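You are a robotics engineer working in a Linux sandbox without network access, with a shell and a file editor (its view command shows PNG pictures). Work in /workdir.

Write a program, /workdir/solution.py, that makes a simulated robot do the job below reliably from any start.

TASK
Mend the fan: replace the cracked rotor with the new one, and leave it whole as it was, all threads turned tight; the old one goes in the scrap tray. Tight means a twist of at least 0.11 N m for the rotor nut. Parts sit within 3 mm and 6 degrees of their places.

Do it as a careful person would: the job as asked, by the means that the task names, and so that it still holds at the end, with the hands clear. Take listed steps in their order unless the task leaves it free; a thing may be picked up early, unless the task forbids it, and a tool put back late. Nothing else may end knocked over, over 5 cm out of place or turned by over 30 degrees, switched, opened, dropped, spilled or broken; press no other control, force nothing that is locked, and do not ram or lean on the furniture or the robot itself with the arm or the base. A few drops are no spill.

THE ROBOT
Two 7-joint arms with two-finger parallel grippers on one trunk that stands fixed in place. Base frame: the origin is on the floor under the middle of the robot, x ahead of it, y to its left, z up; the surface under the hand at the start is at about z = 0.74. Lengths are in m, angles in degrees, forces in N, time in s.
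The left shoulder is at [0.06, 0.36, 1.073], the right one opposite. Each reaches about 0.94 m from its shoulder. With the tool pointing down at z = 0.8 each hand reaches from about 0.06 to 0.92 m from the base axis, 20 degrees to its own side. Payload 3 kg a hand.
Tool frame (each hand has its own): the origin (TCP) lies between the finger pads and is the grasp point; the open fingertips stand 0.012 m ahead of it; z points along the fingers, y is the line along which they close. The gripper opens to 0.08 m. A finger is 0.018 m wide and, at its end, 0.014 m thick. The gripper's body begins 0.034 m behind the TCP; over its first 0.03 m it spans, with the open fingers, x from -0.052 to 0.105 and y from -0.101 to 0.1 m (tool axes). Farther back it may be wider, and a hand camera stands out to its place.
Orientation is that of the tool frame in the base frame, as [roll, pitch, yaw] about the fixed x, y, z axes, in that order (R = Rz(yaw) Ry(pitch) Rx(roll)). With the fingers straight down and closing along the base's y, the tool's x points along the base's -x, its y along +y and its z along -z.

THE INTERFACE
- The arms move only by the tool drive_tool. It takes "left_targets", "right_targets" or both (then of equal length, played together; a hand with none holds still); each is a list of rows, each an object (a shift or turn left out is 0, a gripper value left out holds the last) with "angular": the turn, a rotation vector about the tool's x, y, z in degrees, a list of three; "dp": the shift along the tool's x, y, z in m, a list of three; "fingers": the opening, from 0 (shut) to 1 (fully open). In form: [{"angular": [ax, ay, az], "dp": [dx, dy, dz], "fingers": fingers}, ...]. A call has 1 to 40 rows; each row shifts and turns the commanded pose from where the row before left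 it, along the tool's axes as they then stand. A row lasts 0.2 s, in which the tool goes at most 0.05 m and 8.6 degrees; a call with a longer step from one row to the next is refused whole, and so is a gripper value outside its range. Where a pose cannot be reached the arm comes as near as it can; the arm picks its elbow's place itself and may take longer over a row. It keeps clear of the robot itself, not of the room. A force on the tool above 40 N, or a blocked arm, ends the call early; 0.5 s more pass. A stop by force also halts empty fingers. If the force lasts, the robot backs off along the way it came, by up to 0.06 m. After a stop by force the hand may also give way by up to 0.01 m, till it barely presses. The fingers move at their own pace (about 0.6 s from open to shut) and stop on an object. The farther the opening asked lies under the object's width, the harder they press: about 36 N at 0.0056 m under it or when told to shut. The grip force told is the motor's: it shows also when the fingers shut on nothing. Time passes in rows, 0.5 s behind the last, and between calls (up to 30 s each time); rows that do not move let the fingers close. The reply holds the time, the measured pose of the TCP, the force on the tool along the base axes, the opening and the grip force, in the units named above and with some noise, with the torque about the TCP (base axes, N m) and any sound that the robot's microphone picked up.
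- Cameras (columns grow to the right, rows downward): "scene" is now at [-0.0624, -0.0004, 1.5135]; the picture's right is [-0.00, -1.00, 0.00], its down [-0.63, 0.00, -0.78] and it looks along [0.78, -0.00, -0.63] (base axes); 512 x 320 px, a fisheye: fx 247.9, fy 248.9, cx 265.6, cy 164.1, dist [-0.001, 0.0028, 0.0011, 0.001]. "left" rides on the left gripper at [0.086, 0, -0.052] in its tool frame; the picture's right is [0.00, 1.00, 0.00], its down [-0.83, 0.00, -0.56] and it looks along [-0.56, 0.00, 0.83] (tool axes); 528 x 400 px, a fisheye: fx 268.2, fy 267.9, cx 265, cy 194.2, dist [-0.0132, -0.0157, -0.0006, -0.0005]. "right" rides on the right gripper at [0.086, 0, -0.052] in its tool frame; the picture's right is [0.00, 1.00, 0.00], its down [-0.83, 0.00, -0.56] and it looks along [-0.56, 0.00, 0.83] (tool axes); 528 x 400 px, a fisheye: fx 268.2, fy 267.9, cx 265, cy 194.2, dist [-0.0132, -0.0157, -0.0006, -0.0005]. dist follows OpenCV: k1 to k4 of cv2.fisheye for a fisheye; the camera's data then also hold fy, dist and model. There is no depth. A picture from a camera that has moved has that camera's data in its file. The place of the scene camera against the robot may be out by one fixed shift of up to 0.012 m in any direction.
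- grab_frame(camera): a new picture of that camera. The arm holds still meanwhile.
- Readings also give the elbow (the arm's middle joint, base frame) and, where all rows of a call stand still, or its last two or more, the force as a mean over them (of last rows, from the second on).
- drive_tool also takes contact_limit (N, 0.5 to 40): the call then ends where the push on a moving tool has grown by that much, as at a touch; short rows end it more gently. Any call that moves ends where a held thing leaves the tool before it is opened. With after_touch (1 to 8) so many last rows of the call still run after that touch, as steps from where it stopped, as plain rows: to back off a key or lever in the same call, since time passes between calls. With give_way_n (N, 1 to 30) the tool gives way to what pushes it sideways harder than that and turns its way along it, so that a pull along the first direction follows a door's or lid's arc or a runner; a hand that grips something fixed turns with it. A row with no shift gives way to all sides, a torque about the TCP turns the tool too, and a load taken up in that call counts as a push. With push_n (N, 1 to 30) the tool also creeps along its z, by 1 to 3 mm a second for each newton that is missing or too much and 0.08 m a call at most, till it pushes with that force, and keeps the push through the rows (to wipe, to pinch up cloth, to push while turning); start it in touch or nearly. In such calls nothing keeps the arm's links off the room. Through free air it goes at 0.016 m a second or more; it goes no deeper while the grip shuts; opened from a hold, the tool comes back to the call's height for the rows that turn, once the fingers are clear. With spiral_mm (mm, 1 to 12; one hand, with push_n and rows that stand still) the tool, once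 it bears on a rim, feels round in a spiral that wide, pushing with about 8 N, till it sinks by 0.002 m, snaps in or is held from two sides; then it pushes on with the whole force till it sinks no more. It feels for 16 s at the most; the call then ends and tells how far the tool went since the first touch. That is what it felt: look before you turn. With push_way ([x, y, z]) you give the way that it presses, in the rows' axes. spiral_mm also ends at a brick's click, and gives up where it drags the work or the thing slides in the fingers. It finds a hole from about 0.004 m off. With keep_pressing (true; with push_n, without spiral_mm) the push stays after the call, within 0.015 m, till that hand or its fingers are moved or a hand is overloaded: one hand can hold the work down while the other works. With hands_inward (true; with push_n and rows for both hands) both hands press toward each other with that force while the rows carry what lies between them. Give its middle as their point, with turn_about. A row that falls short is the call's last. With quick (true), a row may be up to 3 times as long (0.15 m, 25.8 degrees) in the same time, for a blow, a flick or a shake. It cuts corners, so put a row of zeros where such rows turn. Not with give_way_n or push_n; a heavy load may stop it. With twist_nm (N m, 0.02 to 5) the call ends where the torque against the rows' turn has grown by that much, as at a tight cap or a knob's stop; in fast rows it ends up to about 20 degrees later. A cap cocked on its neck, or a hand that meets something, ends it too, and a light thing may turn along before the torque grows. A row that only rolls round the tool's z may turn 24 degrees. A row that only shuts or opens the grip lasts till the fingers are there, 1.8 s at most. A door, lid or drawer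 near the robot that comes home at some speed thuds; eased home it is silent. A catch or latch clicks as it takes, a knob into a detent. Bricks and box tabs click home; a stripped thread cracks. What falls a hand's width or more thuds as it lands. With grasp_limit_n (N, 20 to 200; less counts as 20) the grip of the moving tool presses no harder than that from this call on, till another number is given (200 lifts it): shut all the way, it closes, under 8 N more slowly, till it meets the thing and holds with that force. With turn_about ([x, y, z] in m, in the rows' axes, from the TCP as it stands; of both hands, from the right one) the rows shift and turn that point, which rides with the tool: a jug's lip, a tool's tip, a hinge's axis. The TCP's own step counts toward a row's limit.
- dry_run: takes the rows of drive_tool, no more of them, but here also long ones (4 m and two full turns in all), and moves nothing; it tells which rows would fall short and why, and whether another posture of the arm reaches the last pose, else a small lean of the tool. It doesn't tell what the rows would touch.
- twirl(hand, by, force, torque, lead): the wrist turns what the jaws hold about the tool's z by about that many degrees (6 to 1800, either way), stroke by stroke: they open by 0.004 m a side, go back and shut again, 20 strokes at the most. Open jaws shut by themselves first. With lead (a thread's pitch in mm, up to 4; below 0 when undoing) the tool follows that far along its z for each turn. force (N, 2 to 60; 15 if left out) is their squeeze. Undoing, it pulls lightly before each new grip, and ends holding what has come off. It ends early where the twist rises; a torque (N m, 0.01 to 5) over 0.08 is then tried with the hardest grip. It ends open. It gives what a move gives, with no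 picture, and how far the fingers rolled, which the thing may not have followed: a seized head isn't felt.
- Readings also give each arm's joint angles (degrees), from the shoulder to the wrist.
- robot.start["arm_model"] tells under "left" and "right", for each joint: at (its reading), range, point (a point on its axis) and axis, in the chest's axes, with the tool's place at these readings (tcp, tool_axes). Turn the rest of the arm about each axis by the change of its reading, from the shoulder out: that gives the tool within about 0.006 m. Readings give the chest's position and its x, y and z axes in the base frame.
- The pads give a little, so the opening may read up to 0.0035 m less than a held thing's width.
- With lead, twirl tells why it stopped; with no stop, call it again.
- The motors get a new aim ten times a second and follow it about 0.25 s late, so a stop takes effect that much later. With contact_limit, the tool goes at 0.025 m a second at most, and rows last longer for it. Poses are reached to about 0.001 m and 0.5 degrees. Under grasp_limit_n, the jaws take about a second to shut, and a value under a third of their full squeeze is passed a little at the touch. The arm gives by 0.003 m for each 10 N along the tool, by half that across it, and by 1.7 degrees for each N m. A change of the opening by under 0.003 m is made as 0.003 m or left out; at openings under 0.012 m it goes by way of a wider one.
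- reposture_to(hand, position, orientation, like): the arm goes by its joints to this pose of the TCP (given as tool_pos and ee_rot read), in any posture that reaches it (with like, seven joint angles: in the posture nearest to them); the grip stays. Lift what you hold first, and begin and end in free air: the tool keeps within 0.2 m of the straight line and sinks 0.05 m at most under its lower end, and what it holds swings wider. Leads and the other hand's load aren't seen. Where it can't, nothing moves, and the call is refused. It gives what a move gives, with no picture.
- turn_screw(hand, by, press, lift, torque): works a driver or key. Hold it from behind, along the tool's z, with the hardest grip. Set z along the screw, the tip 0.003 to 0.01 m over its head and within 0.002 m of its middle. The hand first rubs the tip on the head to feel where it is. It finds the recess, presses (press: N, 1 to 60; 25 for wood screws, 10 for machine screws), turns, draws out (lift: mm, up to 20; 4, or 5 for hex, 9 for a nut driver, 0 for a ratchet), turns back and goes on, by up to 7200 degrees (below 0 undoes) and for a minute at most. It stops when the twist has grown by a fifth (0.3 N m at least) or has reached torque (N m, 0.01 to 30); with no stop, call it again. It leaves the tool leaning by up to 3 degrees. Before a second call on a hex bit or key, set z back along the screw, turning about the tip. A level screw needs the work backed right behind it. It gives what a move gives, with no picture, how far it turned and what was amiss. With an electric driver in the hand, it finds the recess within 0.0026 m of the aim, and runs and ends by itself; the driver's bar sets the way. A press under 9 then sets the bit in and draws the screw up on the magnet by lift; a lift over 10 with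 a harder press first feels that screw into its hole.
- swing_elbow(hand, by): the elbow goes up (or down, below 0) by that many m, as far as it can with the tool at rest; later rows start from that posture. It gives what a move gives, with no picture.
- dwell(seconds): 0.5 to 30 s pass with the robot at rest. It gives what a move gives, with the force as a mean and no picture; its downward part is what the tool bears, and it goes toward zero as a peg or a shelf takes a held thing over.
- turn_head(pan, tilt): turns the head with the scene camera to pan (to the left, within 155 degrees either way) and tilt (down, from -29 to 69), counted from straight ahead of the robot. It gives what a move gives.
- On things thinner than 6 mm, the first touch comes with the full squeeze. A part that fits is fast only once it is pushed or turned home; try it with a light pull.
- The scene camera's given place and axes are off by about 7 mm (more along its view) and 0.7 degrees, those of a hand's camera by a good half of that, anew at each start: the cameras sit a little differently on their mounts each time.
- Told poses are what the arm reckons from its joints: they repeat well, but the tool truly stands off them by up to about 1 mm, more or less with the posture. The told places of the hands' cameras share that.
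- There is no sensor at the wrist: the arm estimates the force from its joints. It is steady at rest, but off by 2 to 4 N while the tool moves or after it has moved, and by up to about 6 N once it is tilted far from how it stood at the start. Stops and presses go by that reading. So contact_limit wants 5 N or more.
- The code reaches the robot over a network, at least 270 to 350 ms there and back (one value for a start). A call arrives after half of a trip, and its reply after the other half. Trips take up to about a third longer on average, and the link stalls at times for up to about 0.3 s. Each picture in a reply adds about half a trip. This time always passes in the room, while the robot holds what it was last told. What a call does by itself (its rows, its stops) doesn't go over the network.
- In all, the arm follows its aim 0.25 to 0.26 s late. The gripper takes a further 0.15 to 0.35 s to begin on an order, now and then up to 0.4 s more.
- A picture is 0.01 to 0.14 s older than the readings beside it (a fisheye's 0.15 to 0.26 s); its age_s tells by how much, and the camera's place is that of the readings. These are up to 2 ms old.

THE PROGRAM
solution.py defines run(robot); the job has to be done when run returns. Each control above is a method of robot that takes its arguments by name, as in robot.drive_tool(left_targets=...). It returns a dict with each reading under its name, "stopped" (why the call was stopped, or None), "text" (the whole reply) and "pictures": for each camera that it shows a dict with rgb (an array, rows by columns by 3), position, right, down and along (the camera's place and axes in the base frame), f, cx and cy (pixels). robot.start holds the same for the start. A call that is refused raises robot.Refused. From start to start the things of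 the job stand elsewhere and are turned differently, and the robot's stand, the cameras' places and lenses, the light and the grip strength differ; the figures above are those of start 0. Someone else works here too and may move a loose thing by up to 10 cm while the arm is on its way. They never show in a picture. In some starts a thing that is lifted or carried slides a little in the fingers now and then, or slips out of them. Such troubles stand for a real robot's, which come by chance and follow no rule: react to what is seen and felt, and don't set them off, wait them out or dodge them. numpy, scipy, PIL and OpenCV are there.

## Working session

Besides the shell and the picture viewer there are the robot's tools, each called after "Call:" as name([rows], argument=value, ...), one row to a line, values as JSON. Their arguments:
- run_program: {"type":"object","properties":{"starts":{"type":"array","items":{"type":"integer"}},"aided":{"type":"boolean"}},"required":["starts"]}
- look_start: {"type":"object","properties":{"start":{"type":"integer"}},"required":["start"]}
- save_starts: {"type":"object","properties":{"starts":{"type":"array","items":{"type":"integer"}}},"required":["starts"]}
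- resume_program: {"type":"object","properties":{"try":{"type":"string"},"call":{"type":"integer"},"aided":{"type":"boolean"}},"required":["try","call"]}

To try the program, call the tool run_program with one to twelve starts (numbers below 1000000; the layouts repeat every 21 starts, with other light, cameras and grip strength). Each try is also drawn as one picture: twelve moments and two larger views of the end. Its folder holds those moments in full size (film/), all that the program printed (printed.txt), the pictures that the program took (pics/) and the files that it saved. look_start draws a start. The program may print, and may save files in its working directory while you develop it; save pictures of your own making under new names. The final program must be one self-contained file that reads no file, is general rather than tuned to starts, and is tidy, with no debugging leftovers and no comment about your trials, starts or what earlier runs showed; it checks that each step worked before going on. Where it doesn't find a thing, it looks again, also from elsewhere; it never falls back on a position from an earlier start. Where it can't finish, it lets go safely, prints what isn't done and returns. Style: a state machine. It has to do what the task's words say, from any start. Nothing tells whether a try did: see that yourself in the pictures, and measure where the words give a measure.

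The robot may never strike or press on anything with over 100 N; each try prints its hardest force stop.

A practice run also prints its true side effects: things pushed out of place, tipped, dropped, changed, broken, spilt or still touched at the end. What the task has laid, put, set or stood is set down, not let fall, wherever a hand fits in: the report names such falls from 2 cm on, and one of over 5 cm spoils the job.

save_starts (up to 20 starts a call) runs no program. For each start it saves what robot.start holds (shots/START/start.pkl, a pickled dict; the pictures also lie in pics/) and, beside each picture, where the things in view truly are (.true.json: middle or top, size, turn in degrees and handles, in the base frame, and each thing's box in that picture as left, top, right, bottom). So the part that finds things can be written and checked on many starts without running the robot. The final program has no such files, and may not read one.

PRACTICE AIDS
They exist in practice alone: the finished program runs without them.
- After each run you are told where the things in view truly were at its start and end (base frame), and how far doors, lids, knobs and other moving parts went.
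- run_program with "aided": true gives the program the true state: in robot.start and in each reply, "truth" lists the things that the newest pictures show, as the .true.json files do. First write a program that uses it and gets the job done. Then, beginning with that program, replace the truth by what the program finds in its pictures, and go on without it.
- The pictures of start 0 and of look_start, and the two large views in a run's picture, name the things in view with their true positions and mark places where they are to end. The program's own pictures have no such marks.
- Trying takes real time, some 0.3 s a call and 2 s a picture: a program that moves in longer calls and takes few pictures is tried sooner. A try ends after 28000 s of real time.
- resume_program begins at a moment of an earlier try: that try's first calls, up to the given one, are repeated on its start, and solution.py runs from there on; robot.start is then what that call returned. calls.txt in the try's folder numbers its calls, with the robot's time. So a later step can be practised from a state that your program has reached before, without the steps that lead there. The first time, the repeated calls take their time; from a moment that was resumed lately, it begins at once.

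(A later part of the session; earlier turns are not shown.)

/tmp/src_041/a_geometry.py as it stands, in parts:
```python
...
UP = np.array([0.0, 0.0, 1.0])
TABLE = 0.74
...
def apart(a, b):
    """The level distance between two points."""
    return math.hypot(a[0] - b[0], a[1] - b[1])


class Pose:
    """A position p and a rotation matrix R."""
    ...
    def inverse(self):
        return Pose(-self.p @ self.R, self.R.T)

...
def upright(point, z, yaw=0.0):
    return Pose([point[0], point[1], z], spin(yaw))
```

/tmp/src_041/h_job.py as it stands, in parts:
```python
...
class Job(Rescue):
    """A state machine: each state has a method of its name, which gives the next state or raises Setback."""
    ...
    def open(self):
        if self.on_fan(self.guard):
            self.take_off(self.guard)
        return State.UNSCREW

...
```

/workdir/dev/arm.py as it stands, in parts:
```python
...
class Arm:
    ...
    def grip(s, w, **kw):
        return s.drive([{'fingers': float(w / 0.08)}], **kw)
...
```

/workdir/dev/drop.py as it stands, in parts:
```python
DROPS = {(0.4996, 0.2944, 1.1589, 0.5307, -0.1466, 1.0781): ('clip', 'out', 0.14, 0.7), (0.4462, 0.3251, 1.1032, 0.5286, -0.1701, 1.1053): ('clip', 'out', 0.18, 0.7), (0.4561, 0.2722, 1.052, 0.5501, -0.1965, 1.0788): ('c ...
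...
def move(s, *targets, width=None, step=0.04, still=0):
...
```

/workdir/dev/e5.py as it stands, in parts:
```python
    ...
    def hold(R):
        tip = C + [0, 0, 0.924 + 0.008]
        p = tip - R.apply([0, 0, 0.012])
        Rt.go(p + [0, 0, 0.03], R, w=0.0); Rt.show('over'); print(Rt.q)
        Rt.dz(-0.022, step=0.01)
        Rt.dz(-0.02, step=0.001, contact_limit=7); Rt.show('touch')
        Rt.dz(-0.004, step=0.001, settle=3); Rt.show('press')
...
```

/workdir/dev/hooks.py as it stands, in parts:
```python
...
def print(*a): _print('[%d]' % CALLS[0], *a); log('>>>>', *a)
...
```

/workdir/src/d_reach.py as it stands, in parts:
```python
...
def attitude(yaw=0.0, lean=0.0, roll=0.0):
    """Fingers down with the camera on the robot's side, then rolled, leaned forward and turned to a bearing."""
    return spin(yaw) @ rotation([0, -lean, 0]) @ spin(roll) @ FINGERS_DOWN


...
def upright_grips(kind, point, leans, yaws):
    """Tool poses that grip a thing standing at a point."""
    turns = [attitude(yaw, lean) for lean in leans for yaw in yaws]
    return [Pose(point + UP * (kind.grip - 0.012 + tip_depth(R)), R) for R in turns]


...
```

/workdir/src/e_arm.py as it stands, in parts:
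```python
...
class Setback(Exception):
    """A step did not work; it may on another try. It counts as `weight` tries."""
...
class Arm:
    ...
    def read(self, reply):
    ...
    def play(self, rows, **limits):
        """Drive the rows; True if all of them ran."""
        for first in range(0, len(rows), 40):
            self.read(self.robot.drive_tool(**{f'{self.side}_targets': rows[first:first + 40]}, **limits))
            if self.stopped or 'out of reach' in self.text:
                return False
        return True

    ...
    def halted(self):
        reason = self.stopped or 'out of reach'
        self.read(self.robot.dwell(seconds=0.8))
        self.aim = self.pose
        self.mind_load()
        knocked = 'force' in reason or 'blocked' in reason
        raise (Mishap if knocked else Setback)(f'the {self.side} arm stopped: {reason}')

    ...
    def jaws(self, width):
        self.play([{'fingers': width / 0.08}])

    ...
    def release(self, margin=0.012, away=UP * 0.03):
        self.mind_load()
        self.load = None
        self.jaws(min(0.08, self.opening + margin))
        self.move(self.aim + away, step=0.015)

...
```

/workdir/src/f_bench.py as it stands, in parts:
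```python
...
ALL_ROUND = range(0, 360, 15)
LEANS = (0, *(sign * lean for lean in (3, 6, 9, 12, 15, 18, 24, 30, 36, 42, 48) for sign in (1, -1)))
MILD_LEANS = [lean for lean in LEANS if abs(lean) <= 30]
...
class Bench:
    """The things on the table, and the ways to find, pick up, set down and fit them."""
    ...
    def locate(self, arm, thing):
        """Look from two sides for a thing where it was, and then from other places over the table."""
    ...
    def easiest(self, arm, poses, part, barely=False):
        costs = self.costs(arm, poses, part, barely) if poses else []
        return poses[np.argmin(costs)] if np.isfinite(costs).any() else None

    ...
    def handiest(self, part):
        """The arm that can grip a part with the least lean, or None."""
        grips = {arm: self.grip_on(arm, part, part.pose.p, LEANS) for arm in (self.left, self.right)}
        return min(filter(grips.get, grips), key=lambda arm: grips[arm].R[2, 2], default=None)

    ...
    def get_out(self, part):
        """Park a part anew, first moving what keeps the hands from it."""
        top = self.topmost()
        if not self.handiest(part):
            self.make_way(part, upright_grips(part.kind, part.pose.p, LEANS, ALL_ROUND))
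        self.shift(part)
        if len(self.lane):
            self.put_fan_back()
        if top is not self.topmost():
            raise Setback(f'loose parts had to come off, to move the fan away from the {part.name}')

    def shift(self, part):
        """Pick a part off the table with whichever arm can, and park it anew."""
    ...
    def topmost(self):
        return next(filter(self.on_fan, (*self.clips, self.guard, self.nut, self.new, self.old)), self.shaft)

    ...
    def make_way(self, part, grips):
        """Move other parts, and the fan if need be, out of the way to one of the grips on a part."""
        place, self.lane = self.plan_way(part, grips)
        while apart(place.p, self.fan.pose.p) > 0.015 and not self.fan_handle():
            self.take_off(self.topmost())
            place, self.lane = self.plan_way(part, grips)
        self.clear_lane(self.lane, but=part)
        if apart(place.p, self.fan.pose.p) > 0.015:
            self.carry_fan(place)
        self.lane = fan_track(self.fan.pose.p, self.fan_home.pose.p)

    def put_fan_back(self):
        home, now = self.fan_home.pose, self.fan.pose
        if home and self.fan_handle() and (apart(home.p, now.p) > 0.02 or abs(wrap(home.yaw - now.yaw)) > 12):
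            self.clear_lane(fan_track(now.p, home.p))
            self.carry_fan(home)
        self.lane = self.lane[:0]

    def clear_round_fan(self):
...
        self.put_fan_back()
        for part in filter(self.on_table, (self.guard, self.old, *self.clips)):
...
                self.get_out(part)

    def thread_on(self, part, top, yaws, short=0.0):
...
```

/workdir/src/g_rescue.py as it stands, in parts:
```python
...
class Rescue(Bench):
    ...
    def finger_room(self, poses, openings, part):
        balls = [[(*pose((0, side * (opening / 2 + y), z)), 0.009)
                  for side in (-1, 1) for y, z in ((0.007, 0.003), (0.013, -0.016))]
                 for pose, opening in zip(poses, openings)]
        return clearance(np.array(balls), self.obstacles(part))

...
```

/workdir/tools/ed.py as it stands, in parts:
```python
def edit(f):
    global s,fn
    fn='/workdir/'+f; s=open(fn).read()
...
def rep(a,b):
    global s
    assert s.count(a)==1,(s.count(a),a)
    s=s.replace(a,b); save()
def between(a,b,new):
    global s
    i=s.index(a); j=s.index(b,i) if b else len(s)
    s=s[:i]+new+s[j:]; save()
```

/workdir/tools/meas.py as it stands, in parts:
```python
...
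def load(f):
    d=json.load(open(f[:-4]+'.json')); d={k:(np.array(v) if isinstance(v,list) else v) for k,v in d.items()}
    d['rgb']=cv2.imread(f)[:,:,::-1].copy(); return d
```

```bash
cd /workdir; python3 - <<'E'
exec(open('tools/ed.py').read())
edit('src/f_bench.py')
rep('''        if top is not self.topmost():
            raise Setback(f'loose parts had to come off, to move the fan away from the {part.name}')
''','')
rep('''        top = self.topmost()
        while apart''','''        while apart''')
rep('''        if not self.handiest(part):
            self.make_way(part, upright_grips(part.kind, part.pose.p, LEANS, ALL_ROUND))
        self.shift(part)
        if len(self.lane):
            self.put_fan_back()
''','''        top = self.topmost()
        if not self.handiest(part):
            self.make_way(part, upright_grips(part.kind, part.pose.p, LEANS, ALL_ROUND))
        self.shift(part)
        if len(self.lane):
            self.put_fan_back()
        if top is not self.topmost():
            raise Setback(f'loose parts had to come off, to move the fan away from the {part.name}')
''')
rep('''        """Put the fan back in its place, and take away what lies too close to it."""
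        self.put_fan_back()
        for part in filter(self.on_table, (self.guard, self.old, *self.clips)):
            if apart(part.pose.p, self.fan.pose.p) < part.kind.radius + self.fan.kind.radius + 0.005:
                self.get_out(part)
''','''        """Put the fan back in its place, and get out what it hems in while it can still be moved."""
        self.put_fan_back()
        for part in filter(self.on_table, (self.guard, self.old, *self.clips)):
            under = apart(part.pose.p, self.fan.pose.p) < part.kind.radius + self.fan.kind.radius + 0.005
            if under or not (part.done or self.handiest(part)):
                self.get_out(part)
''')
E
tools/build.sh; sed -n '/def topmost/,/def thread_on/p' src/f_bench.py; cat tools/t16.py; cat dev/hooks.py
```

```text
1799 solution.py
    def topmost(self):
        return next(filter(self.on_fan, (*self.clips, self.guard, self.nut, self.new, self.old)), self.shaft)

    def fan_handle(self):
        """The part by which the fan can be lifted, or None while something sits loosely on it."""
        if all(map(self.on_fan, self.clips)):
            return self.guard
        return self.topmost() if self.topmost() in (self.nut, self.shaft) else None

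    def carry_fan(self, place):
        """Lift the fan just clear of the table and set it down at a place; pushed from above, it would tip."""
        arm, handle = self.left, self.fan_handle()
        self.locate(arm, self.fan)
        yaws = bearing(place.p - self.fan.pose.p) + np.array([-90, 90])
        grip = handle and self.grip_on(arm, handle, self.place_of(handle).p, yaws=yaws)
        if grip is None:
            raise Setback('the fan offers no firm grip')
        arm.travel(grip + UP * 0.03, width=handle.kind.width + 0.022, still=0)
        arm.feel(grip, step=0.004)
        self.grasp(arm, handle)
        there = place @ self.fan.pose.inverse() @ grip
        arm.move(grip + UP * 0.009, step=0.002)
        arm.move(there + UP * 0.009, step=0.005)
        arm.move(there, step=0.002)
        arm.release()
        self.fan.pose = place
        self.locate(arm, self.fan)

    def plan_way(self, part, grips):
        """The least to be moved for a hand to get to one of the grips: a place for the fan, and room to be cleared."""
        here = self.fan.pose.p
        fixed = {thing for thing in self.others(self.fan) if thing.astray or not (thing.seat and self.handiest(thing))}
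        stands = np.vstack([postures(arm.side, grips).balls(ROOMY)
                            [np.isfinite(awkwardness(arm.side, grips, self.columns(fixed - {part}), part.astray))]
                            for arm in self.sighted_arms()])
        stands = stands[::1 + len(stands) // 100]
        crowds = [self.in_the_way(stand) - fixed for stand in stands]
        fan = np.add(self.columns([self.fan, *filter(self.on_fan, self.things)]), (0, 0, 0.012, 0.006))
        plans = []
        for spot in (here, *self.bare_spots(self.fan.kind.radius)):
            track = fan_track(here, spot)
            met = self.in_the_way(track)
            if apart(spot, here) < 0.3 and (spot is here or apart(spot, SHOULDER['left']) < 0.77) and not met & fixed:
                plans += [(len(met | crowds[i]) + 0.1 * len(track), spot, np.vstack([track, stands[i]]))
                          for i in np.flatnonzero(clearance(stands - (*spot - here, 0), fan) > 0.003)]
        if not plans:
            raise Setback(f'the {part.name} is out of reach')
        _, spot, lane = min(plans, key=lambda plan: plan[0])
        return Pose(spot, self.fan.pose.R), lane

    def clear_lane(self, lane, but=None):
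        self.lane = lane
        for thing in self.things:
            if thing in self.in_the_way(lane) and thing.seat and not thing.astray and thing is not but:
                self.shift(thing)

    def make_way(self, part, grips):
        """Move other parts, and the fan if need be, out of the way to one of the grips on a part."""
        place, self.lane = self.plan_way(part, grips)
        while apart(place.p, self.fan.pose.p) > 0.015 and not self.fan_handle():
            self.take_off(self.topmost())
            place, self.lane = self.plan_way(part, grips)
        self.clear_lane(self.lane, but=part)
        if apart(place.p, self.fan.pose.p) > 0.015:
            self.carry_fan(place)
        self.lane = fan_track(self.fan.pose.p, self.fan_home.pose.p)

    def put_fan_back(self):
        home, now = self.fan_home.pose, self.fan.pose
        if home and self.fan_handle() and (apart(home.p, now.p) > 0.02 or abs(wrap(home.yaw - now.yaw)) > 12):
            self.clear_lane(fan_track(now.p, home.p))
            self.carry_fan(home)
        self.lane = self.lane[:0]

    def clear_round_fan(self):
        """Put the fan back in its place, and get out what it hems in while it can still be moved."""
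        self.put_fan_back()
        for part in filter(self.on_table, (self.guard, self.old, *self.clips)):
            under = apart(part.pose.p, self.fan.pose.p) < part.kind.radius + self.fan.kind.radius + 0.005
            if under or not (part.done or self.handiest(part)):
                self.get_out(part)

    def thread_on(self, part, top, yaws, short=0.0):
# planning of stand_up for typical falls
import sys; sys.argv=sys.argv[:1]+sys.argv[1:]; sys.path.insert(0,'/workdir/tools')
from fake import *
import fake
np.set_printoptions(suppress=True,precision=3)
def upto(n,state):
    r,j=make(n); st=State.SURVEY
    while st is not state: st=getattr(j,st.name.lower())()
    print(); return r,j
_g=Bench.grasp
def g(s,arm,part,w=None):
    if w: print('\n   grip',arm.side,part.name,w,arm.pose.p,'z',arm.pose.R[:,2],'x',arm.pose.R[:,0],end=' ')
    _g(s,arm,part,w)
Bench.grasp=g
for n in sys.argv[1:]:
    r,j=upto(n,State.OPEN); j.fan.kind=OPEN_FAN; f=j.fan.pose.p
    for off,yaw in (((-0.06,0.3),20),((0.1,0.25),70),((-0.1,0.45),50)):
        j.guard.pose=Pose([f[0]+off[0],f[1]+off[1],0.787],spin(yaw)@rotation([180,0,0])); j.guard.astray=True; t=time.time()
        try: j.stand_up(j.guard)
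        except Setback as e: print(e)
        print('cpu %.0f'%(time.time()-t)); r.m=[]


# ======== dev hooks
import pickle, base64, traceback, zlib
np.set_printoptions(suppress=True, precision=4, linewidth=250)
LOG = []
CALLS = [0]
def log(*a): LOG.append(' '.join(str(x) for x in a))
class Spy:
    def __init__(s, r): s.r = r; s.start = r.start; s.Refused = r.Refused; s.clock = 0
    def __getattr__(s, n):
        def f(**kw):
            rep = getattr(s.r, n)(**kw); CALLS[0] += 1
            side = kw.get('hand') or kw.get('camera') or ('left' if 'left_targets' in kw else 'right')
            if side == 'scene': side = 'left'
            st = [fr.name for fr in traceback.extract_stack()[:-1] if fr.name not in ('play', 'run', 'w', '<listcomp>', '<module>')][-3:]
            extra = [l for l in rep['text'].split('\n') if l and not l.startswith(('left_', 'right_', 'chest', 'head', 'clock', 'left joints', 'right joints', 'stops so far'))]
            if side + '_tool_pos' not in rep: log(CALLS[0], n, side, '' if n == 'grab_frame' else rep['text'][:300])
            else: log(CALLS[0], rep['clock'], side[0].upper(), '.'.join(st), *[str(rep[side + k]).replace(' ', '') for k in ('_tool_pos', '_ee_rot', '_force')], 'Mz', rep[side + '_moment'][2], 'o', rep[side + '_opening'], 'g', rep[side + '_grasp_force'],
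                ' | '.join('TOUCH' if 'as much as was asked' in e else e[:200] for e in extra if n != 'grab_frame' or 'heard' in e))
            if n == 'grab_frame' and rep.get('truth'):
                log('      T', '; '.join('%s %s %s %s' % (t['name'][-9:], str(t['centre']).replace(' ', ''), t['yaw'], t['tilt']) for t in rep['truth'] if 'centre' in t and 'leaf' not in t['name']))
            return rep
        return f
def sh(p): return '%s yaw %.1f tilt %.1f' % (p.p, p.yaw, p.tilt)
def hook(cls, name, after=None, before=None):
    g = getattr(cls, name)
    def w(s, *a, **k):
        b = before(s, *a, **k) if before else None
        r = g(s, *a, **k)
        if after: after(s, r, b, *a, **k)
        return r
    setattr(cls, name, w)
_fit = fit
LAST = [0]
def fit(*a, **k):
    r = _fit(*a, **k); LAST[0] = max(LAST[0], r[1]); return r
def q():
    v = LAST[0]; LAST[0] = 0; return 'q %.2f' % v
hook(Bench, 'spot', lambda s, r, b, v, t, *a, **k: log('      spot', t.name, r, sh(t.pose) if t.pose else '', q()))
hook(Bench, 'follow_fan', lambda s, r, b, *a, **k: log('      fan', r, sh(s.fan.pose), q()))
hook(Arm, 'check_hold', lambda arm, r, b, *a: log('      hold', arm.load.name, (arm.hold.p * 1000).round(1), 'd', ((arm.hold.p - b.p) * 1000).round(1), Rotation.from_matrix(arm.hold.R @ b.R.T).as_rotvec(degrees=True).round(1), sh(arm.load.pose), q()), lambda arm, *a: arm.hold)
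hook(Arm, 'calibrate', lambda s, r, b, t: log('      mount', s.side, (s.mount.p * 1000).round(2).tolist(), Rotation.from_matrix(s.mount.R).as_rotvec(degrees=True).round(2).tolist(), sh(t.pose), q()))
hook(Rescue, 'search', lambda s, r, b, t: log('      search', t.name, sh(t.pose), t.pose.R[:, 2], q()))
hook(Job, 'centre_on_nut', lambda s, r, b, *a, **k: log('      nut', r, sh(s.nut.pose), q()))
KINDS = {k: v for k, v in globals().items() if isinstance(v, Kind)}
def enc(o, s):
    if isinstance(o, Pose): return ('P', o.p, o.R, [k for k in REST if REST[k] is o])
    if isinstance(o, Kind): return ('K', [k for k in KINDS if KINDS[k] is o][0])
    if isinstance(o, Thing): return ('T', s.things.index(o))
    return ('V', o)
def dec(e, s):
    return (REST[e[3][0]] if e[3] else Pose(e[1], e[2])) if e[0] == 'P' else KINDS[e[1]] if e[0] == 'K' else s.things[e[1]] if e[0] == 'T' else e[1]
def snap(s, name):
    d = [{k: enc(v, s) for k, v in vars(o).items() if k not in ('robot', 'text', 'seat') or (k == 'seat' and o in (s.new, s.old))} for o in s.things + [s.left, s.right]]
    open('snap_%03d_%s.txt' % (CALLS[0], name), 'w').write(base64.b64encode(zlib.compress(pickle.dumps((CALLS[0], name, d, s.bare)))).decode())
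    log('==== STATE', name); open('log.txt', 'w').write('\n'.join(LOG) + '\n')
    if name == STOP: raise KeyboardInterrupt
for st in list(State)[:-1]:
    hook(Job, st.name.lower(), before=lambda s, n=st.name: snap(s, n))
_print = print
def print(*a): _print('[%d]' % CALLS[0], *a); log('>>>>', *a)
def run(robot):
    spy = Spy(robot)
    try:
        job = Job(spy); state = State.SURVEY
        if SNAP:
            CALLS[0], name, d, job.bare = pickle.loads(zlib.decompress(base64.b64decode(SNAP))); state = State[name]
            for o, e in zip(job.things + [job.left, job.right], d):
                for k, v in e.items(): setattr(o, k, dec(v, job))
            job.clips.sort(key=lambda clip: -apart(job.place_of(clip).p, SHOULDER['left'])); job.fan_home.pose = job.fan.pose
        job.run(state)
    except KeyboardInterrupt: pass
    except Exception: print(traceback.format_exc()[-900:])
    open('log.txt', 'w').write('\n'.join(LOG) + '\n')
```

```bash
cd /workdir; python3 - <<'E'
exec(open('tools/ed.py').read())
edit('src/f_bench.py')
between('''        there = place @ self.fan.pose.inverse() @ grip''','''    def plan_way''','''        hold = grip.inverse() @ self.fan.pose
        there = place @ hold.inverse()
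        try:
            arm.move(grip + UP * 0.009, step=0.002)
            arm.move(there + UP * 0.009, step=0.005)
            arm.move(there, step=0.002)
        finally:
            self.fan.pose = upright((arm.aim @ hold).p, TABLE, (arm.aim @ hold).yaw)
        arm.release()
        self.locate(arm, self.fan)

''')
E
cat > tools/mkdrop2.py <<'E'
# mkdrop2.py start:name:nth:dx:dy ... -> dev/drop.py   (lets the part fall near the fan on its nth carry)
import sys,pickle
T={}
for a in sys.argv[1:]:
    n,name,k,x,y=a.split(':'); s=pickle.load(open(f'/workdir/shots/{n}/start.pkl','rb'))
    T[tuple(s['left_tool_pos'])+tuple(s['right_tool_pos'])]=[name,int(k),float(x),float(y)]
open('/workdir/dev/drop.py','w').write('DROPS = %r\n'%T+'''
_init, _carry = Job.__init__, Bench.carry
def __init__(s, robot):
    global DROP
    _init(s, robot)
    DROP = DROPS[min(DROPS, key=lambda k: np.linalg.norm(np.array(k) - [*robot.start['left_tool_pos'], *robot.start['right_tool_pos']]))]
def carry(s, arm, target):
    if arm.load.name.startswith(DROP[0]):
        DROP[1] -= 1
        if DROP[1] == 0:
            p = s.fan.pose.p + (DROP[2], DROP[3], 0)
            for z in np.arange(0.77, 1.0, 0.01):
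                tool = s.easiest(arm, [Pose([p[0], p[1], z], attitude(y, l)) for y in ALL_ROUND for l in MILD_LEANS], arm.load)
                if tool and s.finger_room([tool], [0.04], arm.load)[0] > 0.004: break
            print('DROP', DROP, tool.p)
            _carry(s, arm, tool + UP * 0.03); arm.move(tool, step=0.005)
            arm.jaws(arm.opening + 0.012); arm.play([{}] * 3); arm.jaws(0); arm.halted()
    return _carry(s, arm, target)
Job.__init__, Bench.carry = __init__, carry
''')
E
python3 tools/mkdrop2.py 0:clip:3:0.13:0.05 2:clip:1:0.115:0.0 3:clip:4:0.07:-0.12 4:nut:1:0.13:0.02 5:nut:2:-0.05:0.11 7:clip:5:0.13:0.03 8:clip:3:-0.06:-0.1 9:nut:2:0.11:0.03 10:clip:2:0.14:0.12 11:clip:3:-0.07:0.09 1:clip:3:0.02:0.125 16:clip:3:-0.02:-0.16
tools/build.sh; sed -i 's/def g(s,arm,part,w=None)/def g(s,arm,part,w=None,play=0)/' tools/t16.py; OMP_NUM_THREADS=1 python3 tools/t16.py 0 | cut -c1-200; OMP_NUM_THREADS=1 python3 tools/fake.py 4 13 | cut -c1-400; ls shots; EXTRA=dev/drop.py tools/build.sh dev
```

```text
1802 solution.py
   r new rotor [-0.11 -0.22] ;dry 22    l clip [0.05 0.44] ;dry 20    l clip [0.03 0.5 ] ;dry 26    l clip [0.07 0.38] ;

   grip left guard 0.023 [0.668 0.551 0.785] z [-0.159 -0.9   -0.407] x [-0.071 -0.401  0.914]    l guard [-0.07  0.28] tilt 40 tool [0.59 0.48 0.86] z [ 0.68 -0.68 -0.28];cpu 1

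   grip left guard 0.023 [0.744 0.479 0.785] z [ 0.587 -0.7   -0.407] x [ 0.261 -0.312  0.914]    l guard [-0.07  0.28] tilt 40 tool [0.59 0.48 0.86] z [ 0.68 -0.68 -0.28];cpu 1

   grip left guard 0.023 [0.575 0.697 0.785] z [ 0.312 -0.858 -0.407] x [ 0.139 -0.382  0.914]    l guard [-0.07  0.28] tilt 40 tool [0.59 0.48 0.86] z [ 0.68 -0.68 -0.28];cpu 1
4 [0.71 0.25] [0.896, 0.136, 0.754]
   l new rotor [-0.11 -0.18] ;dry 24    l clip [0.03 0.4 ] ;dry 25    l clip [-0.01  0.46] ;dry 28    l clip [0.05 0.34] ;   l guard [-0.07  0.28] ;   l nut [0.03 0.18] ;   l cracked rotor [-0.11 -0.34] ;   r cracked rotor [ 0.09 -0.4 ] ;The fan is mended and the cracked rotor is in the tray.
   calls 226 rows 2313 cpu 14
13 [0.76 0.25] [0.745, 0.056, 0.754]
dry 26    l clip [-0.02  0.4 ] ;dry 25    l clip [0.   0.34] ;dry 26    l clip [-0.06  0.46] ;   l guard [-0.1   0.26] ;   l nut [0.02 0.18] ;   l cracked rotor [-0.12 -0.32] ;   r cracked rotor [ 0.1 -0.4] ;The fan is mended and the cracked rotor is in the tray.
   calls 198 rows 2078 cpu 10
0
1
10
11
12
13
14
15
16
17
18
19
2
20
21
22
23
24
25
26
27
28
29
3
30
31
32
33
34
35
36
37
38
39
4
5
6
7
8
9
1899 solution.py
```

Call:
run_program(starts=[0,2,3,4,5,7,8,9,10,11,1,16], aided=true)

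```text
start 0: the program ran to its end; ended at 1020 s after 342 calls; force stops 0; side effects: fn clip0 on the floor; picture: runs/042_start0/film.png
truly, at the start (base frame, m): new rotor middle [0.751, -0.03, 0.754], turned 89.0 degrees; front fan guard middle [0.699, 0.15, 0.901], turned -90.0 degrees; rotor nut middle [0.71, 0.15, 0.891], turned -90.0 degrees; guard clip middle [0.611, 0.15, 0.89], turned -90.0 degrees; guard clip middle [0.76, 0.064, 0.89], turned -90.0 degrees; guard clip middle [0.76, 0.236, 0.89], turned -90.0 degrees; cracked rotor middle [0.71, 0.143, 0.866], turned -90.0 degrees; scrap tray top [0.805, -0.25, 0.744], turned -90.0 degrees; scrap tray middle [0.805, -0.25, 0.752], turned -90.0 degrees; little desk fan middle [0.699, 0.15, 0.816], turned -90.0 degrees
truly, at the end (base frame, m): new rotor middle [0.605, -0.065, 0.754], turned 45.0 degrees; front fan guard middle [0.699, 0.151, 0.901], turned -88.0 degrees; rotor nut middle [0.711, 0.152, 0.891], turned -88.0 degrees; guard clip middle [0.762, 0.589, 0.749], turned -13.0 degrees; guard clip middle [0.739, 0.649, 0.749], turned 43.0 degrees; cracked rotor middle [0.711, 0.145, 0.866], turned -88.0 degrees; scrap tray top [0.805, -0.25, 0.744], turned -90.0 degrees; little desk fan middle [0.701, 0.151, 0.816], turned -88.0 degrees
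[104] DROP ['clip', 0, 0.13, 0.05] [0.8397 0.2025 0.88  ]
[110] While trying to pull the clips off: the clip slipped out of the fingers.
[128] While trying to pull the clips off: the clip is out of reach.
[188] While trying to pull the clips off: the clip slipped out of the fingers.
[264] While trying to pull the clips off: the clip is lost.
[341] While trying to pull the clips off: the clip is lost.
[342] Not done: pull the clips off; lift the guard off; take the nut off; take the cracked rotor off; put the new rotor on; turn the nut on tight; put the guard back; press the clips home; lay the cracked rotor in the scrap tray.

start 2: the program ran to its end; ended at 848 s after 303 calls; force stops 0; side effects: none; picture: runs/042_start2/film.png
truly, at the start (base frame, m): new rotor middle [0.755, -0.098, 0.754], turned 177.0 degrees; front fan guard middle [0.699, 0.1, 0.901], turned -90.0 degrees; rotor nut middle [0.71, 0.1, 0.891], turned -90.0 degrees; guard clip middle [0.611, 0.1, 0.89], turned -90.0 degrees; guard clip middle [0.76, 0.014, 0.89], turned -90.0 degrees; guard clip middle [0.76, 0.186, 0.89], turned -90.0 degrees; cracked rotor middle [0.71, 0.093, 0.866], turned -90.0 degrees; scrap tray top [0.805, -0.3, 0.744], turned -90.0 degrees; little desk fan middle [0.699, 0.1, 0.816], turned -90.0 degrees
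truly, at the end (base frame, m): new rotor middle [0.573, -0.107, 0.754], turned 151.0 degrees; front fan guard middle [0.699, 0.099, 0.901], turned -90.0 degrees; rotor nut middle [0.71, 0.1, 0.891], turned -90.0 degrees; guard clip middle [0.611, 0.099, 0.89], turned -90.0 degrees; guard clip middle [0.827, 0.1, 0.749], turned -58.0 degrees; guard clip middle [0.759, 0.186, 0.89], turned -90.0 degrees; cracked rotor middle [0.711, 0.093, 0.866], turned -90.0 degrees; scrap tray top [0.805, -0.3, 0.744], turned -90.0 degrees; scrap tray middle [0.805, -0.3, 0.752], turned -90.0 degrees
[57] DROP ['clip', 0, 0.115, 0.0] [0.8244 0.1015 0.89  ]
[63] While trying to pull the clips off: the clip slipped out of the fingers.
[142] While trying to pull the clips off: the clip is lost.
[222] While trying to pull the clips off: the clip is lost.
[302] While trying to pull the clips off: the clip is lost.
[303] Not done: pull the clips off; lift the guard off; take the nut off; take the cracked rotor off; put the new rotor on; turn the nut on tight; put the guard back; press the clips home; lay the cracked rotor in the scrap tray.

start 3: the program ran to its end; ended at 1386 s after 428 calls; force stops 0; side effects: none; picture: runs/042_start3/film.png
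truly, at the start (base frame, m): new rotor middle [0.755, -0.103, 0.754], turned 121.0 degrees; front fan guard middle [0.699, 0.1, 0.901], turned -90.0 degrees; rotor nut middle [0.71, 0.1, 0.891], turned -90.0 degrees; guard clip middle [0.611, 0.1, 0.89], turned -90.0 degrees; guard clip middle [0.76, 0.014, 0.89], turned -90.0 degrees; guard clip middle [0.76, 0.186, 0.89], turned -90.0 degrees; cracked rotor middle [0.71, 0.093, 0.866], turned -90.0 degrees; scrap tray top [0.805, -0.3, 0.744], turned -90.0 degrees; little desk fan middle [0.699, 0.1, 0.816], turned -90.0 degrees
truly, at the end (base frame, m): new rotor middle [0.703, 0.102, 0.866], turned 148.0 degrees; front fan guard middle [0.698, 0.099, 0.901], turned -92.0 degrees; rotor nut middle [0.709, 0.099, 0.891], turned 72.0 degrees; guard clip middle [0.781, 0.47, 0.749], turned -61.0 degrees; guard clip middle [0.924, -0.15, 0.748], turned -62.0 degrees; guard clip middle [0.76, 0.591, 0.749], turned 17.0 degrees; cracked rotor middle [0.802, -0.308, 0.758], turned -105.0 degrees; scrap tray top [0.805, -0.3, 0.744], turned -90.0 degrees; scrap tray middle [0.805, -0.3, 0.752], turned -90.0 degrees
[280] DROP ['clip', 0, 0.07, -0.12] [ 0.7788 -0.0226  0.88  ]
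[288] While trying to press the clips home: the clip slipped out of the fingers.
[307] While trying to press the clips home: the clip is out of reach.
[327] While trying to press the clips home: the clip is out of reach.
[347] While trying to press the clips home: the clip is out of reach.
[367] While trying to press the clips home: the clip is out of reach.
[387] While trying to press the clips home: the clip is out of reach.
[407] While trying to press the clips home: the clip is out of reach.
[427] While trying to press the clips home: the clip is out of reach.
[428] Not done: press the clips home; lay the cracked rotor in the scrap tray.

start 4: the program ran to its end; ended at 1682 s after 531 calls; force stops 0; side effects: none; picture: runs/042_start4/film.png
truly, at the start (base frame, m): new rotor middle [0.896, 0.136, 0.754], turned 177.0 degrees; front fan guard middle [0.699, 0.25, 0.901], turned -90.0 degrees; rotor nut middle [0.71, 0.25, 0.891], turned -90.0 degrees; guard clip middle [0.611, 0.25, 0.89], turned -90.0 degrees; guard clip middle [0.76, 0.164, 0.89], turned -90.0 degrees; guard clip middle [0.76, 0.336, 0.89], turned -90.0 degrees; cracked rotor middle [0.71, 0.243, 0.866], turned -90.0 degrees; scrap tray top [0.805, -0.15, 0.744], turned -90.0 degrees; little desk fan middle [0.699, 0.25, 0.816], turned -90.0 degrees
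truly, at the end (base frame, m): new rotor middle [0.705, 0.256, 0.866], turned 120.0 degrees; front fan guard middle [0.698, 0.25, 0.901], turned -91.0 degrees; rotor nut middle [0.709, 0.25, 0.891], turned -147.0 degrees; guard clip middle [0.61, 0.251, 0.89], turned -70.0 degrees; guard clip middle [0.757, 0.163, 0.89], turned -72.0 degrees; guard clip middle [0.76, 0.335, 0.89], turned 63.0 degrees; cracked rotor middle [0.803, -0.159, 0.758], turned -90.0 degrees; scrap tray top [0.805, -0.15, 0.744], turned -90.0 degrees; little desk fan middle [0.698, 0.25, 0.816], turned -91.0 degrees
[177] DROP ['nut', 0, 0.13, 0.02] [0.8392 0.2696 0.83  ]
[183] While trying to take the nut off: the nut slipped out of the fingers.
[531] The fan is mended and the cracked rotor is in the tray.

start 5: the program ran to its end; ended at 1658 s after 525 calls; force stops 0; side effects: none; picture: runs/042_start5/film.png
truly, at the start (base frame, m): new rotor middle [0.697, 0.005, 0.754], turned -99.0 degrees; front fan guard middle [0.699, 0.2, 0.901], turned -90.0 degrees; rotor nut middle [0.71, 0.2, 0.891], turned -90.0 degrees; guard clip middle [0.611, 0.2, 0.89], turned -90.0 degrees; guard clip middle [0.76, 0.114, 0.89], turned -90.0 degrees; guard clip middle [0.76, 0.286, 0.89], turned -90.0 degrees; cracked rotor middle [0.71, 0.193, 0.866], turned -90.0 degrees; scrap tray top [0.805, -0.2, 0.744], turned -90.0 degrees; little desk fan middle [0.699, 0.2, 0.816], turned -90.0 degrees; scrap tray middle [0.805, -0.2, 0.752], turned -90.0 degrees
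truly, at the end (base frame, m): new rotor middle [0.703, 0.205, 0.866], turned 150.0 degrees; front fan guard middle [0.697, 0.201, 0.901], turned -91.0 degrees; rotor nut middle [0.709, 0.201, 0.891], turned -92.0 degrees; guard clip middle [0.61, 0.203, 0.89], turned -70.0 degrees; guard clip middle [0.757, 0.114, 0.89], turned -86.0 degrees; guard clip middle [0.76, 0.286, 0.89], turned 40.0 degrees; cracked rotor middle [0.799, -0.203, 0.758], turned -165.0 degrees; scrap tray top [0.805, -0.2, 0.744], turned -90.0 degrees; little desk fan middle [0.698, 0.201, 0.816], turned -91.0 degrees
[196] DROP ['nut', 0, -0.05, 0.11] [0.6595 0.3112 0.79  ]
[203] While trying to turn the nut on tight: the nut slipped out of the fingers.
[525] The fan is mended and the cracked rotor is in the tray.

start 7: the program ran to its end; ended at 1606 s after 542 calls; force stops 0; side effects: none; picture: runs/042_start7/film.png
truly, at the start (base frame, m): new rotor middle [0.817, -0.01, 0.754], turned -73.0 degrees; front fan guard middle [0.699, 0.2, 0.901], turned -90.0 degrees; rotor nut middle [0.71, 0.2, 0.891], turned -90.0 degrees; guard clip middle [0.611, 0.2, 0.89], turned -90.0 degrees; guard clip middle [0.76, 0.114, 0.89], turned -90.0 degrees; guard clip middle [0.76, 0.286, 0.89], turned -90.0 degrees; cracked rotor middle [0.71, 0.193, 0.866], turned -90.0 degrees; scrap tray top [0.805, -0.2, 0.744], turned -90.0 degrees; little desk fan middle [0.699, 0.2, 0.816], turned -90.0 degrees
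truly, at the end (base frame, m): new rotor middle [0.712, 0.193, 0.866], turned -91.0 degrees; front fan guard middle [0.7, 0.2, 0.901], turned -92.0 degrees; rotor nut middle [0.711, 0.2, 0.891], turned -176.0 degrees; guard clip middle [0.612, 0.202, 0.89], turned -73.0 degrees; guard clip middle [0.759, 0.113, 0.89], turned -74.0 degrees; guard clip middle [0.763, 0.284, 0.89], turned 70.0 degrees; cracked rotor middle [0.799, -0.203, 0.758], turned -166.0 degrees; scrap tray top [0.805, -0.2, 0.744], turned -90.0 degrees; little desk fan middle [0.701, 0.2, 0.816], turned -91.0 degrees
[321] DROP ['clip', 0, 0.13, 0.03] [0.8383 0.2329 0.88  ]
[328] While trying to press the clips home: the clip slipped out of the fingers.
[431] While trying to press the clips home: loose parts had to come off, to move the fan away from the clip.
[542] The fan is mended and the cracked rotor is in the tray.

start 8: the program ran to its end; ended at 2030 s after 632 calls; force stops 0; side effects: none; picture: runs/042_start8/film.png
truly, at the start (base frame, m): new rotor middle [0.843, -0.075, 0.754], turned -93.0 degrees; front fan guard middle [0.699, 0.15, 0.901], turned -90.0 degrees; rotor nut middle [0.71, 0.15, 0.891], turned -90.0 degrees; guard clip middle [0.611, 0.15, 0.89], turned -90.0 degrees; guard clip middle [0.76, 0.064, 0.89], turned -90.0 degrees; guard clip middle [0.76, 0.236, 0.89], turned -90.0 degrees; cracked rotor middle [0.71, 0.143, 0.866], turned -90.0 degrees; scrap tray top [0.805, -0.25, 0.744], turned -90.0 degrees; little desk fan middle [0.699, 0.15, 0.816], turned -90.0 degrees
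truly, at the end (base frame, m): new rotor middle [0.709, 0.144, 0.866], turned -91.0 degrees; front fan guard middle [0.697, 0.152, 0.901], turned -91.0 degrees; rotor nut middle [0.709, 0.151, 0.891], turned 172.0 degrees; guard clip middle [0.61, 0.153, 0.89], turned -82.0 degrees; guard clip middle [0.757, 0.065, 0.89], turned -72.0 degrees; guard clip middle [0.759, 0.237, 0.89], turned -171.0 degrees; cracked rotor middle [0.811, -0.248, 0.758], turned 31.0 degrees; scrap tray top [0.805, -0.25, 0.744], turned -90.0 degrees; little desk fan middle [0.698, 0.152, 0.816], turned -91.0 degrees
[86] While trying to pull the clips off: the clip slipped out of the fingers.
[107] While trying to pull the clips off: the right arm stopped: out of reach.
[133] DROP ['clip', 0, -0.06, -0.1] [0.6489 0.0514 0.83  ]
[140] While trying to pull the clips off: the clip slipped out of the fingers.
[351] While trying to take the cracked rotor off: the cracked rotor slipped out of the fingers.
[409] While trying to take the cracked rotor off: the fingers missed the cracked rotor.
[632] The fan is mended and the cracked rotor is in the tray.

start 9: the program ran to its end; ended at 1866 s after 599 calls; force stops 0; side effects: none; picture: runs/042_start9/film.png
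truly, at the start (base frame, m): new rotor middle [0.811, -0.11, 0.754], turned 77.0 degrees; front fan guard middle [0.699, 0.1, 0.901], turned -90.0 degrees; rotor nut middle [0.71, 0.1, 0.891], turned -90.0 degrees; guard clip middle [0.611, 0.1, 0.89], turned -90.0 degrees; guard clip middle [0.76, 0.014, 0.89], turned -90.0 degrees; guard clip middle [0.76, 0.186, 0.89], turned -90.0 degrees; cracked rotor middle [0.71, 0.093, 0.866], turned -90.0 degrees; scrap tray top [0.805, -0.3, 0.744], turned -90.0 degrees; little desk fan middle [0.699, 0.1, 0.816], turned -90.0 degrees
truly, at the end (base frame, m): new rotor middle [0.718, 0.104, 0.866], turned 25.0 degrees; front fan guard middle [0.7, 0.101, 0.901], turned -94.0 degrees; rotor nut middle [0.711, 0.101, 0.891], turned 54.0 degrees; guard clip middle [0.612, 0.107, 0.89], turned 111.0 degrees; guard clip middle [0.756, 0.013, 0.89], turned -76.0 degrees; guard clip middle [0.765, 0.184, 0.89], turned -81.0 degrees; cracked rotor middle [0.801, -0.308, 0.758], turned -120.0 degrees; scrap tray top [0.805, -0.3, 0.744], turned -90.0 degrees; scrap tray middle [0.805, -0.3, 0.752], turned -90.0 degrees
[190] While trying to put the new rotor on: the new rotor slipped out of the fingers.
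[248] DROP ['nut', 0, 0.11, 0.03] [0.82  0.132 0.85 ]
[255] While trying to turn the nut on tight: the nut slipped out of the fingers.
[599] The fan is mended and the cracked rotor is in the tray.

start 10: the program ran to its end; ended at 1495 s after 466 calls; force stops 0; side effects: fn rotor on the floor; picture: runs/042_start10/film.png
truly, at the start (base frame, m): new rotor middle [0.831, -0.064, 0.754], turned 172.0 degrees; front fan guard middle [0.699, 0.15, 0.901], turned -90.0 degrees; rotor nut middle [0.71, 0.15, 0.891], turned -90.0 degrees; guard clip middle [0.611, 0.15, 0.89], turned -90.0 degrees; guard clip middle [0.76, 0.064, 0.89], turned -90.0 degrees; guard clip middle [0.76, 0.236, 0.89], turned -90.0 degrees; cracked rotor middle [0.71, 0.143, 0.866], turned -90.0 degrees; scrap tray top [0.805, -0.25, 0.744], turned -90.0 degrees; little desk fan middle [0.699, 0.15, 0.816], turned -90.0 degrees
truly, at the end (base frame, m): new rotor middle [0.292, 0.034, 0.018], turned -76.0 degrees; front fan guard middle [0.638, 0.439, 0.763], turned -16.0 degrees; rotor nut middle [0.782, 0.411, 0.751], turned -163.0 degrees; guard clip middle [0.738, 0.648, 0.749], turned -66.0 degrees; guard clip middle [0.763, 0.589, 0.749], turned -14.0 degrees; guard clip middle [0.818, 0.359, 0.749], turned -49.0 degrees; cracked rotor middle [0.8, -0.258, 0.758], turned -105.0 degrees; scrap tray top [0.805, -0.25, 0.744], turned -90.0 degrees; little desk fan middle [0.699, 0.15, 0.816], turned -90.0 degrees
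[82] DROP ['clip', 0, 0.14, 0.12] [0.8488 0.2705 0.78  ]
[89] While trying to pull the clips off: the clip slipped out of the fingers.
[186] While trying to pull the clips off: the clip slipped out of the fingers.
[283] While trying to put the new rotor on: the new rotor slipped out of the fingers.
[308] While trying to put the new rotor on: the fingers missed the new rotor.
[387] While trying to put the new rotor on: the new rotor is lost.
[465] While trying to put the new rotor on: the new rotor is lost.
[466] Not done: put the new rotor on; turn the nut on tight; put the guard back; press the clips home; lay the cracked rotor in the scrap tray.

start 11: the program ran to its end; ended at 1607 s after 485 calls; force stops 0; side effects: none; picture: runs/042_start11/film.png
truly, at the start (base frame, m): new rotor middle [0.804, -0.042, 0.754], turned 179.0 degrees; front fan guard middle [0.749, 0.15, 0.901], turned -90.0 degrees; rotor nut middle [0.76, 0.15, 0.891], turned -90.0 degrees; guard clip middle [0.661, 0.15, 0.89], turned -90.0 degrees; guard clip middle [0.81, 0.064, 0.89], turned -90.0 degrees; guard clip middle [0.81, 0.236, 0.89], turned -90.0 degrees; cracked rotor middle [0.76, 0.143, 0.866], turned -90.0 degrees; scrap tray top [0.855, -0.25, 0.744], turned -90.0 degrees; little desk fan middle [0.749, 0.15, 0.816], turned -90.0 degrees
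truly, at the end (base frame, m): new rotor middle [0.753, 0.153, 0.866], turned 150.0 degrees; front fan guard middle [0.748, 0.15, 0.901], turned -91.0 degrees; rotor nut middle [0.759, 0.15, 0.891], turned -29.0 degrees; guard clip middle [0.66, 0.15, 0.89], turned -17.0 degrees; guard clip middle [0.809, 0.064, 0.89], turned -72.0 degrees; guard clip middle [0.809, 0.235, 0.89], turned -99.0 degrees; cracked rotor middle [0.849, -0.252, 0.758], turned -165.0 degrees; scrap tray top [0.855, -0.25, 0.744], turned -90.0 degrees
[104] DROP ['clip', 0, -0.07, 0.09] [0.6894 0.2389 0.83  ]
[110] While trying to pull the clips off: the clip slipped out of the fingers.
[185] While trying to pull the clips off: the clip slipped out of the fingers.
[416] While trying to press the clips home: the clip is no longer where it was.
[485] The fan is mended and the cracked rotor is in the tray.

start 1: the program ran to its end; ended at 1440 s after 431 calls; force stops 0; side effects: none; picture: runs/042_start1/film.png
truly, at the start (base frame, m): new rotor middle [0.775, -0.111, 0.754], turned 13.0 degrees; front fan guard middle [0.749, 0.1, 0.901], turned -90.0 degrees; rotor nut middle [0.76, 0.1, 0.891], turned -90.0 degrees; guard clip middle [0.661, 0.1, 0.89], turned -90.0 degrees; guard clip middle [0.81, 0.014, 0.89], turned -90.0 degrees; guard clip middle [0.81, 0.186, 0.89], turned -90.0 degrees; cracked rotor middle [0.76, 0.093, 0.866], turned -90.0 degrees; scrap tray top [0.855, -0.3, 0.744], turned -90.0 degrees; little desk fan middle [0.749, 0.1, 0.816], turned -90.0 degrees
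truly, at the end (base frame, m): new rotor middle [0.759, 0.093, 0.866], turned -91.0 degrees; front fan guard middle [0.748, 0.1, 0.901], turned -90.0 degrees; rotor nut middle [0.759, 0.101, 0.891], turned -30.0 degrees; guard clip middle [0.66, 0.1, 0.89], turned -134.0 degrees; guard clip middle [0.809, 0.015, 0.89], turned -59.0 degrees; guard clip middle [0.809, 0.186, 0.89], turned -77.0 degrees; cracked rotor middle [0.853, -0.308, 0.758], turned -119.0 degrees; scrap tray top [0.855, -0.3, 0.744], turned -90.0 degrees
[107] DROP ['clip', 0, 0.02, 0.125] [0.7795 0.2258 0.77  ]
[114] While trying to pull the clips off: the clip slipped out of the fingers.
[245] While trying to put the new rotor on: the new rotor is no longer where it was.
[431] The fan is mended and the cracked rotor is in the tray.

start 16: the program ran to its end; ended at 2281 s after 688 calls; force stops 0; side effects: none; picture: runs/042_start16/film.png
truly, at the start (base frame, m): new rotor middle [0.684, -0.057, 0.754], turned -40.0 degrees; front fan guard middle [0.699, 0.15, 0.901], turned -90.0 degrees; rotor nut middle [0.71, 0.15, 0.891], turned -90.0 degrees; guard clip middle [0.611, 0.15, 0.89], turned -90.0 degrees; guard clip middle [0.76, 0.064, 0.89], turned -90.0 degrees; guard clip middle [0.76, 0.236, 0.89], turned -90.0 degrees; cracked rotor middle [0.71, 0.143, 0.866], turned -90.0 degrees; scrap tray top [0.805, -0.25, 0.744], turned -90.0 degrees; scrap tray middle [0.805, -0.25, 0.752], turned -90.0 degrees; little desk fan middle [0.699, 0.15, 0.816], turned -90.0 degrees
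truly, at the end (base frame, m): new rotor middle [0.717, 0.155, 0.866], turned 27.0 degrees; front fan guard middle [0.698, 0.151, 0.901], turned -93.0 degrees; rotor nut middle [0.71, 0.151, 0.891], turned -177.0 degrees; guard clip middle [0.611, 0.156, 0.89], turned 61.0 degrees; guard clip middle [0.755, 0.063, 0.89], turned -74.0 degrees; guard clip middle [0.763, 0.234, 0.89], turned 68.0 degrees; cracked rotor middle [0.804, -0.258, 0.758], turned -105.0 degrees; scrap tray top [0.805, -0.25, 0.744], turned -90.0 degrees; little desk fan middle [0.699, 0.152, 0.816], turned -93.0 degrees
[85] DROP ['clip', 0, -0.02, -0.16] [ 0.6889 -0.0102  0.78  ]
[91] While trying to pull the clips off: the clip slipped out of the fingers.
[136] While trying to pull the clips off: the fingers did not get round the new rotor.
[186] While trying to pull the clips off: the fingers did not get round the new rotor.
[237] While trying to pull the clips off: the fingers did not get round the new rotor.
[287] While trying to pull the clips off: the fingers did not get round the new rotor.
[339] While trying to pull the clips off: the fingers did not get round the new rotor.
[654] While trying to press the clips home: the clip is no longer where it was.
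[688] The fan is mended and the cracked rotor is in the tray.
```

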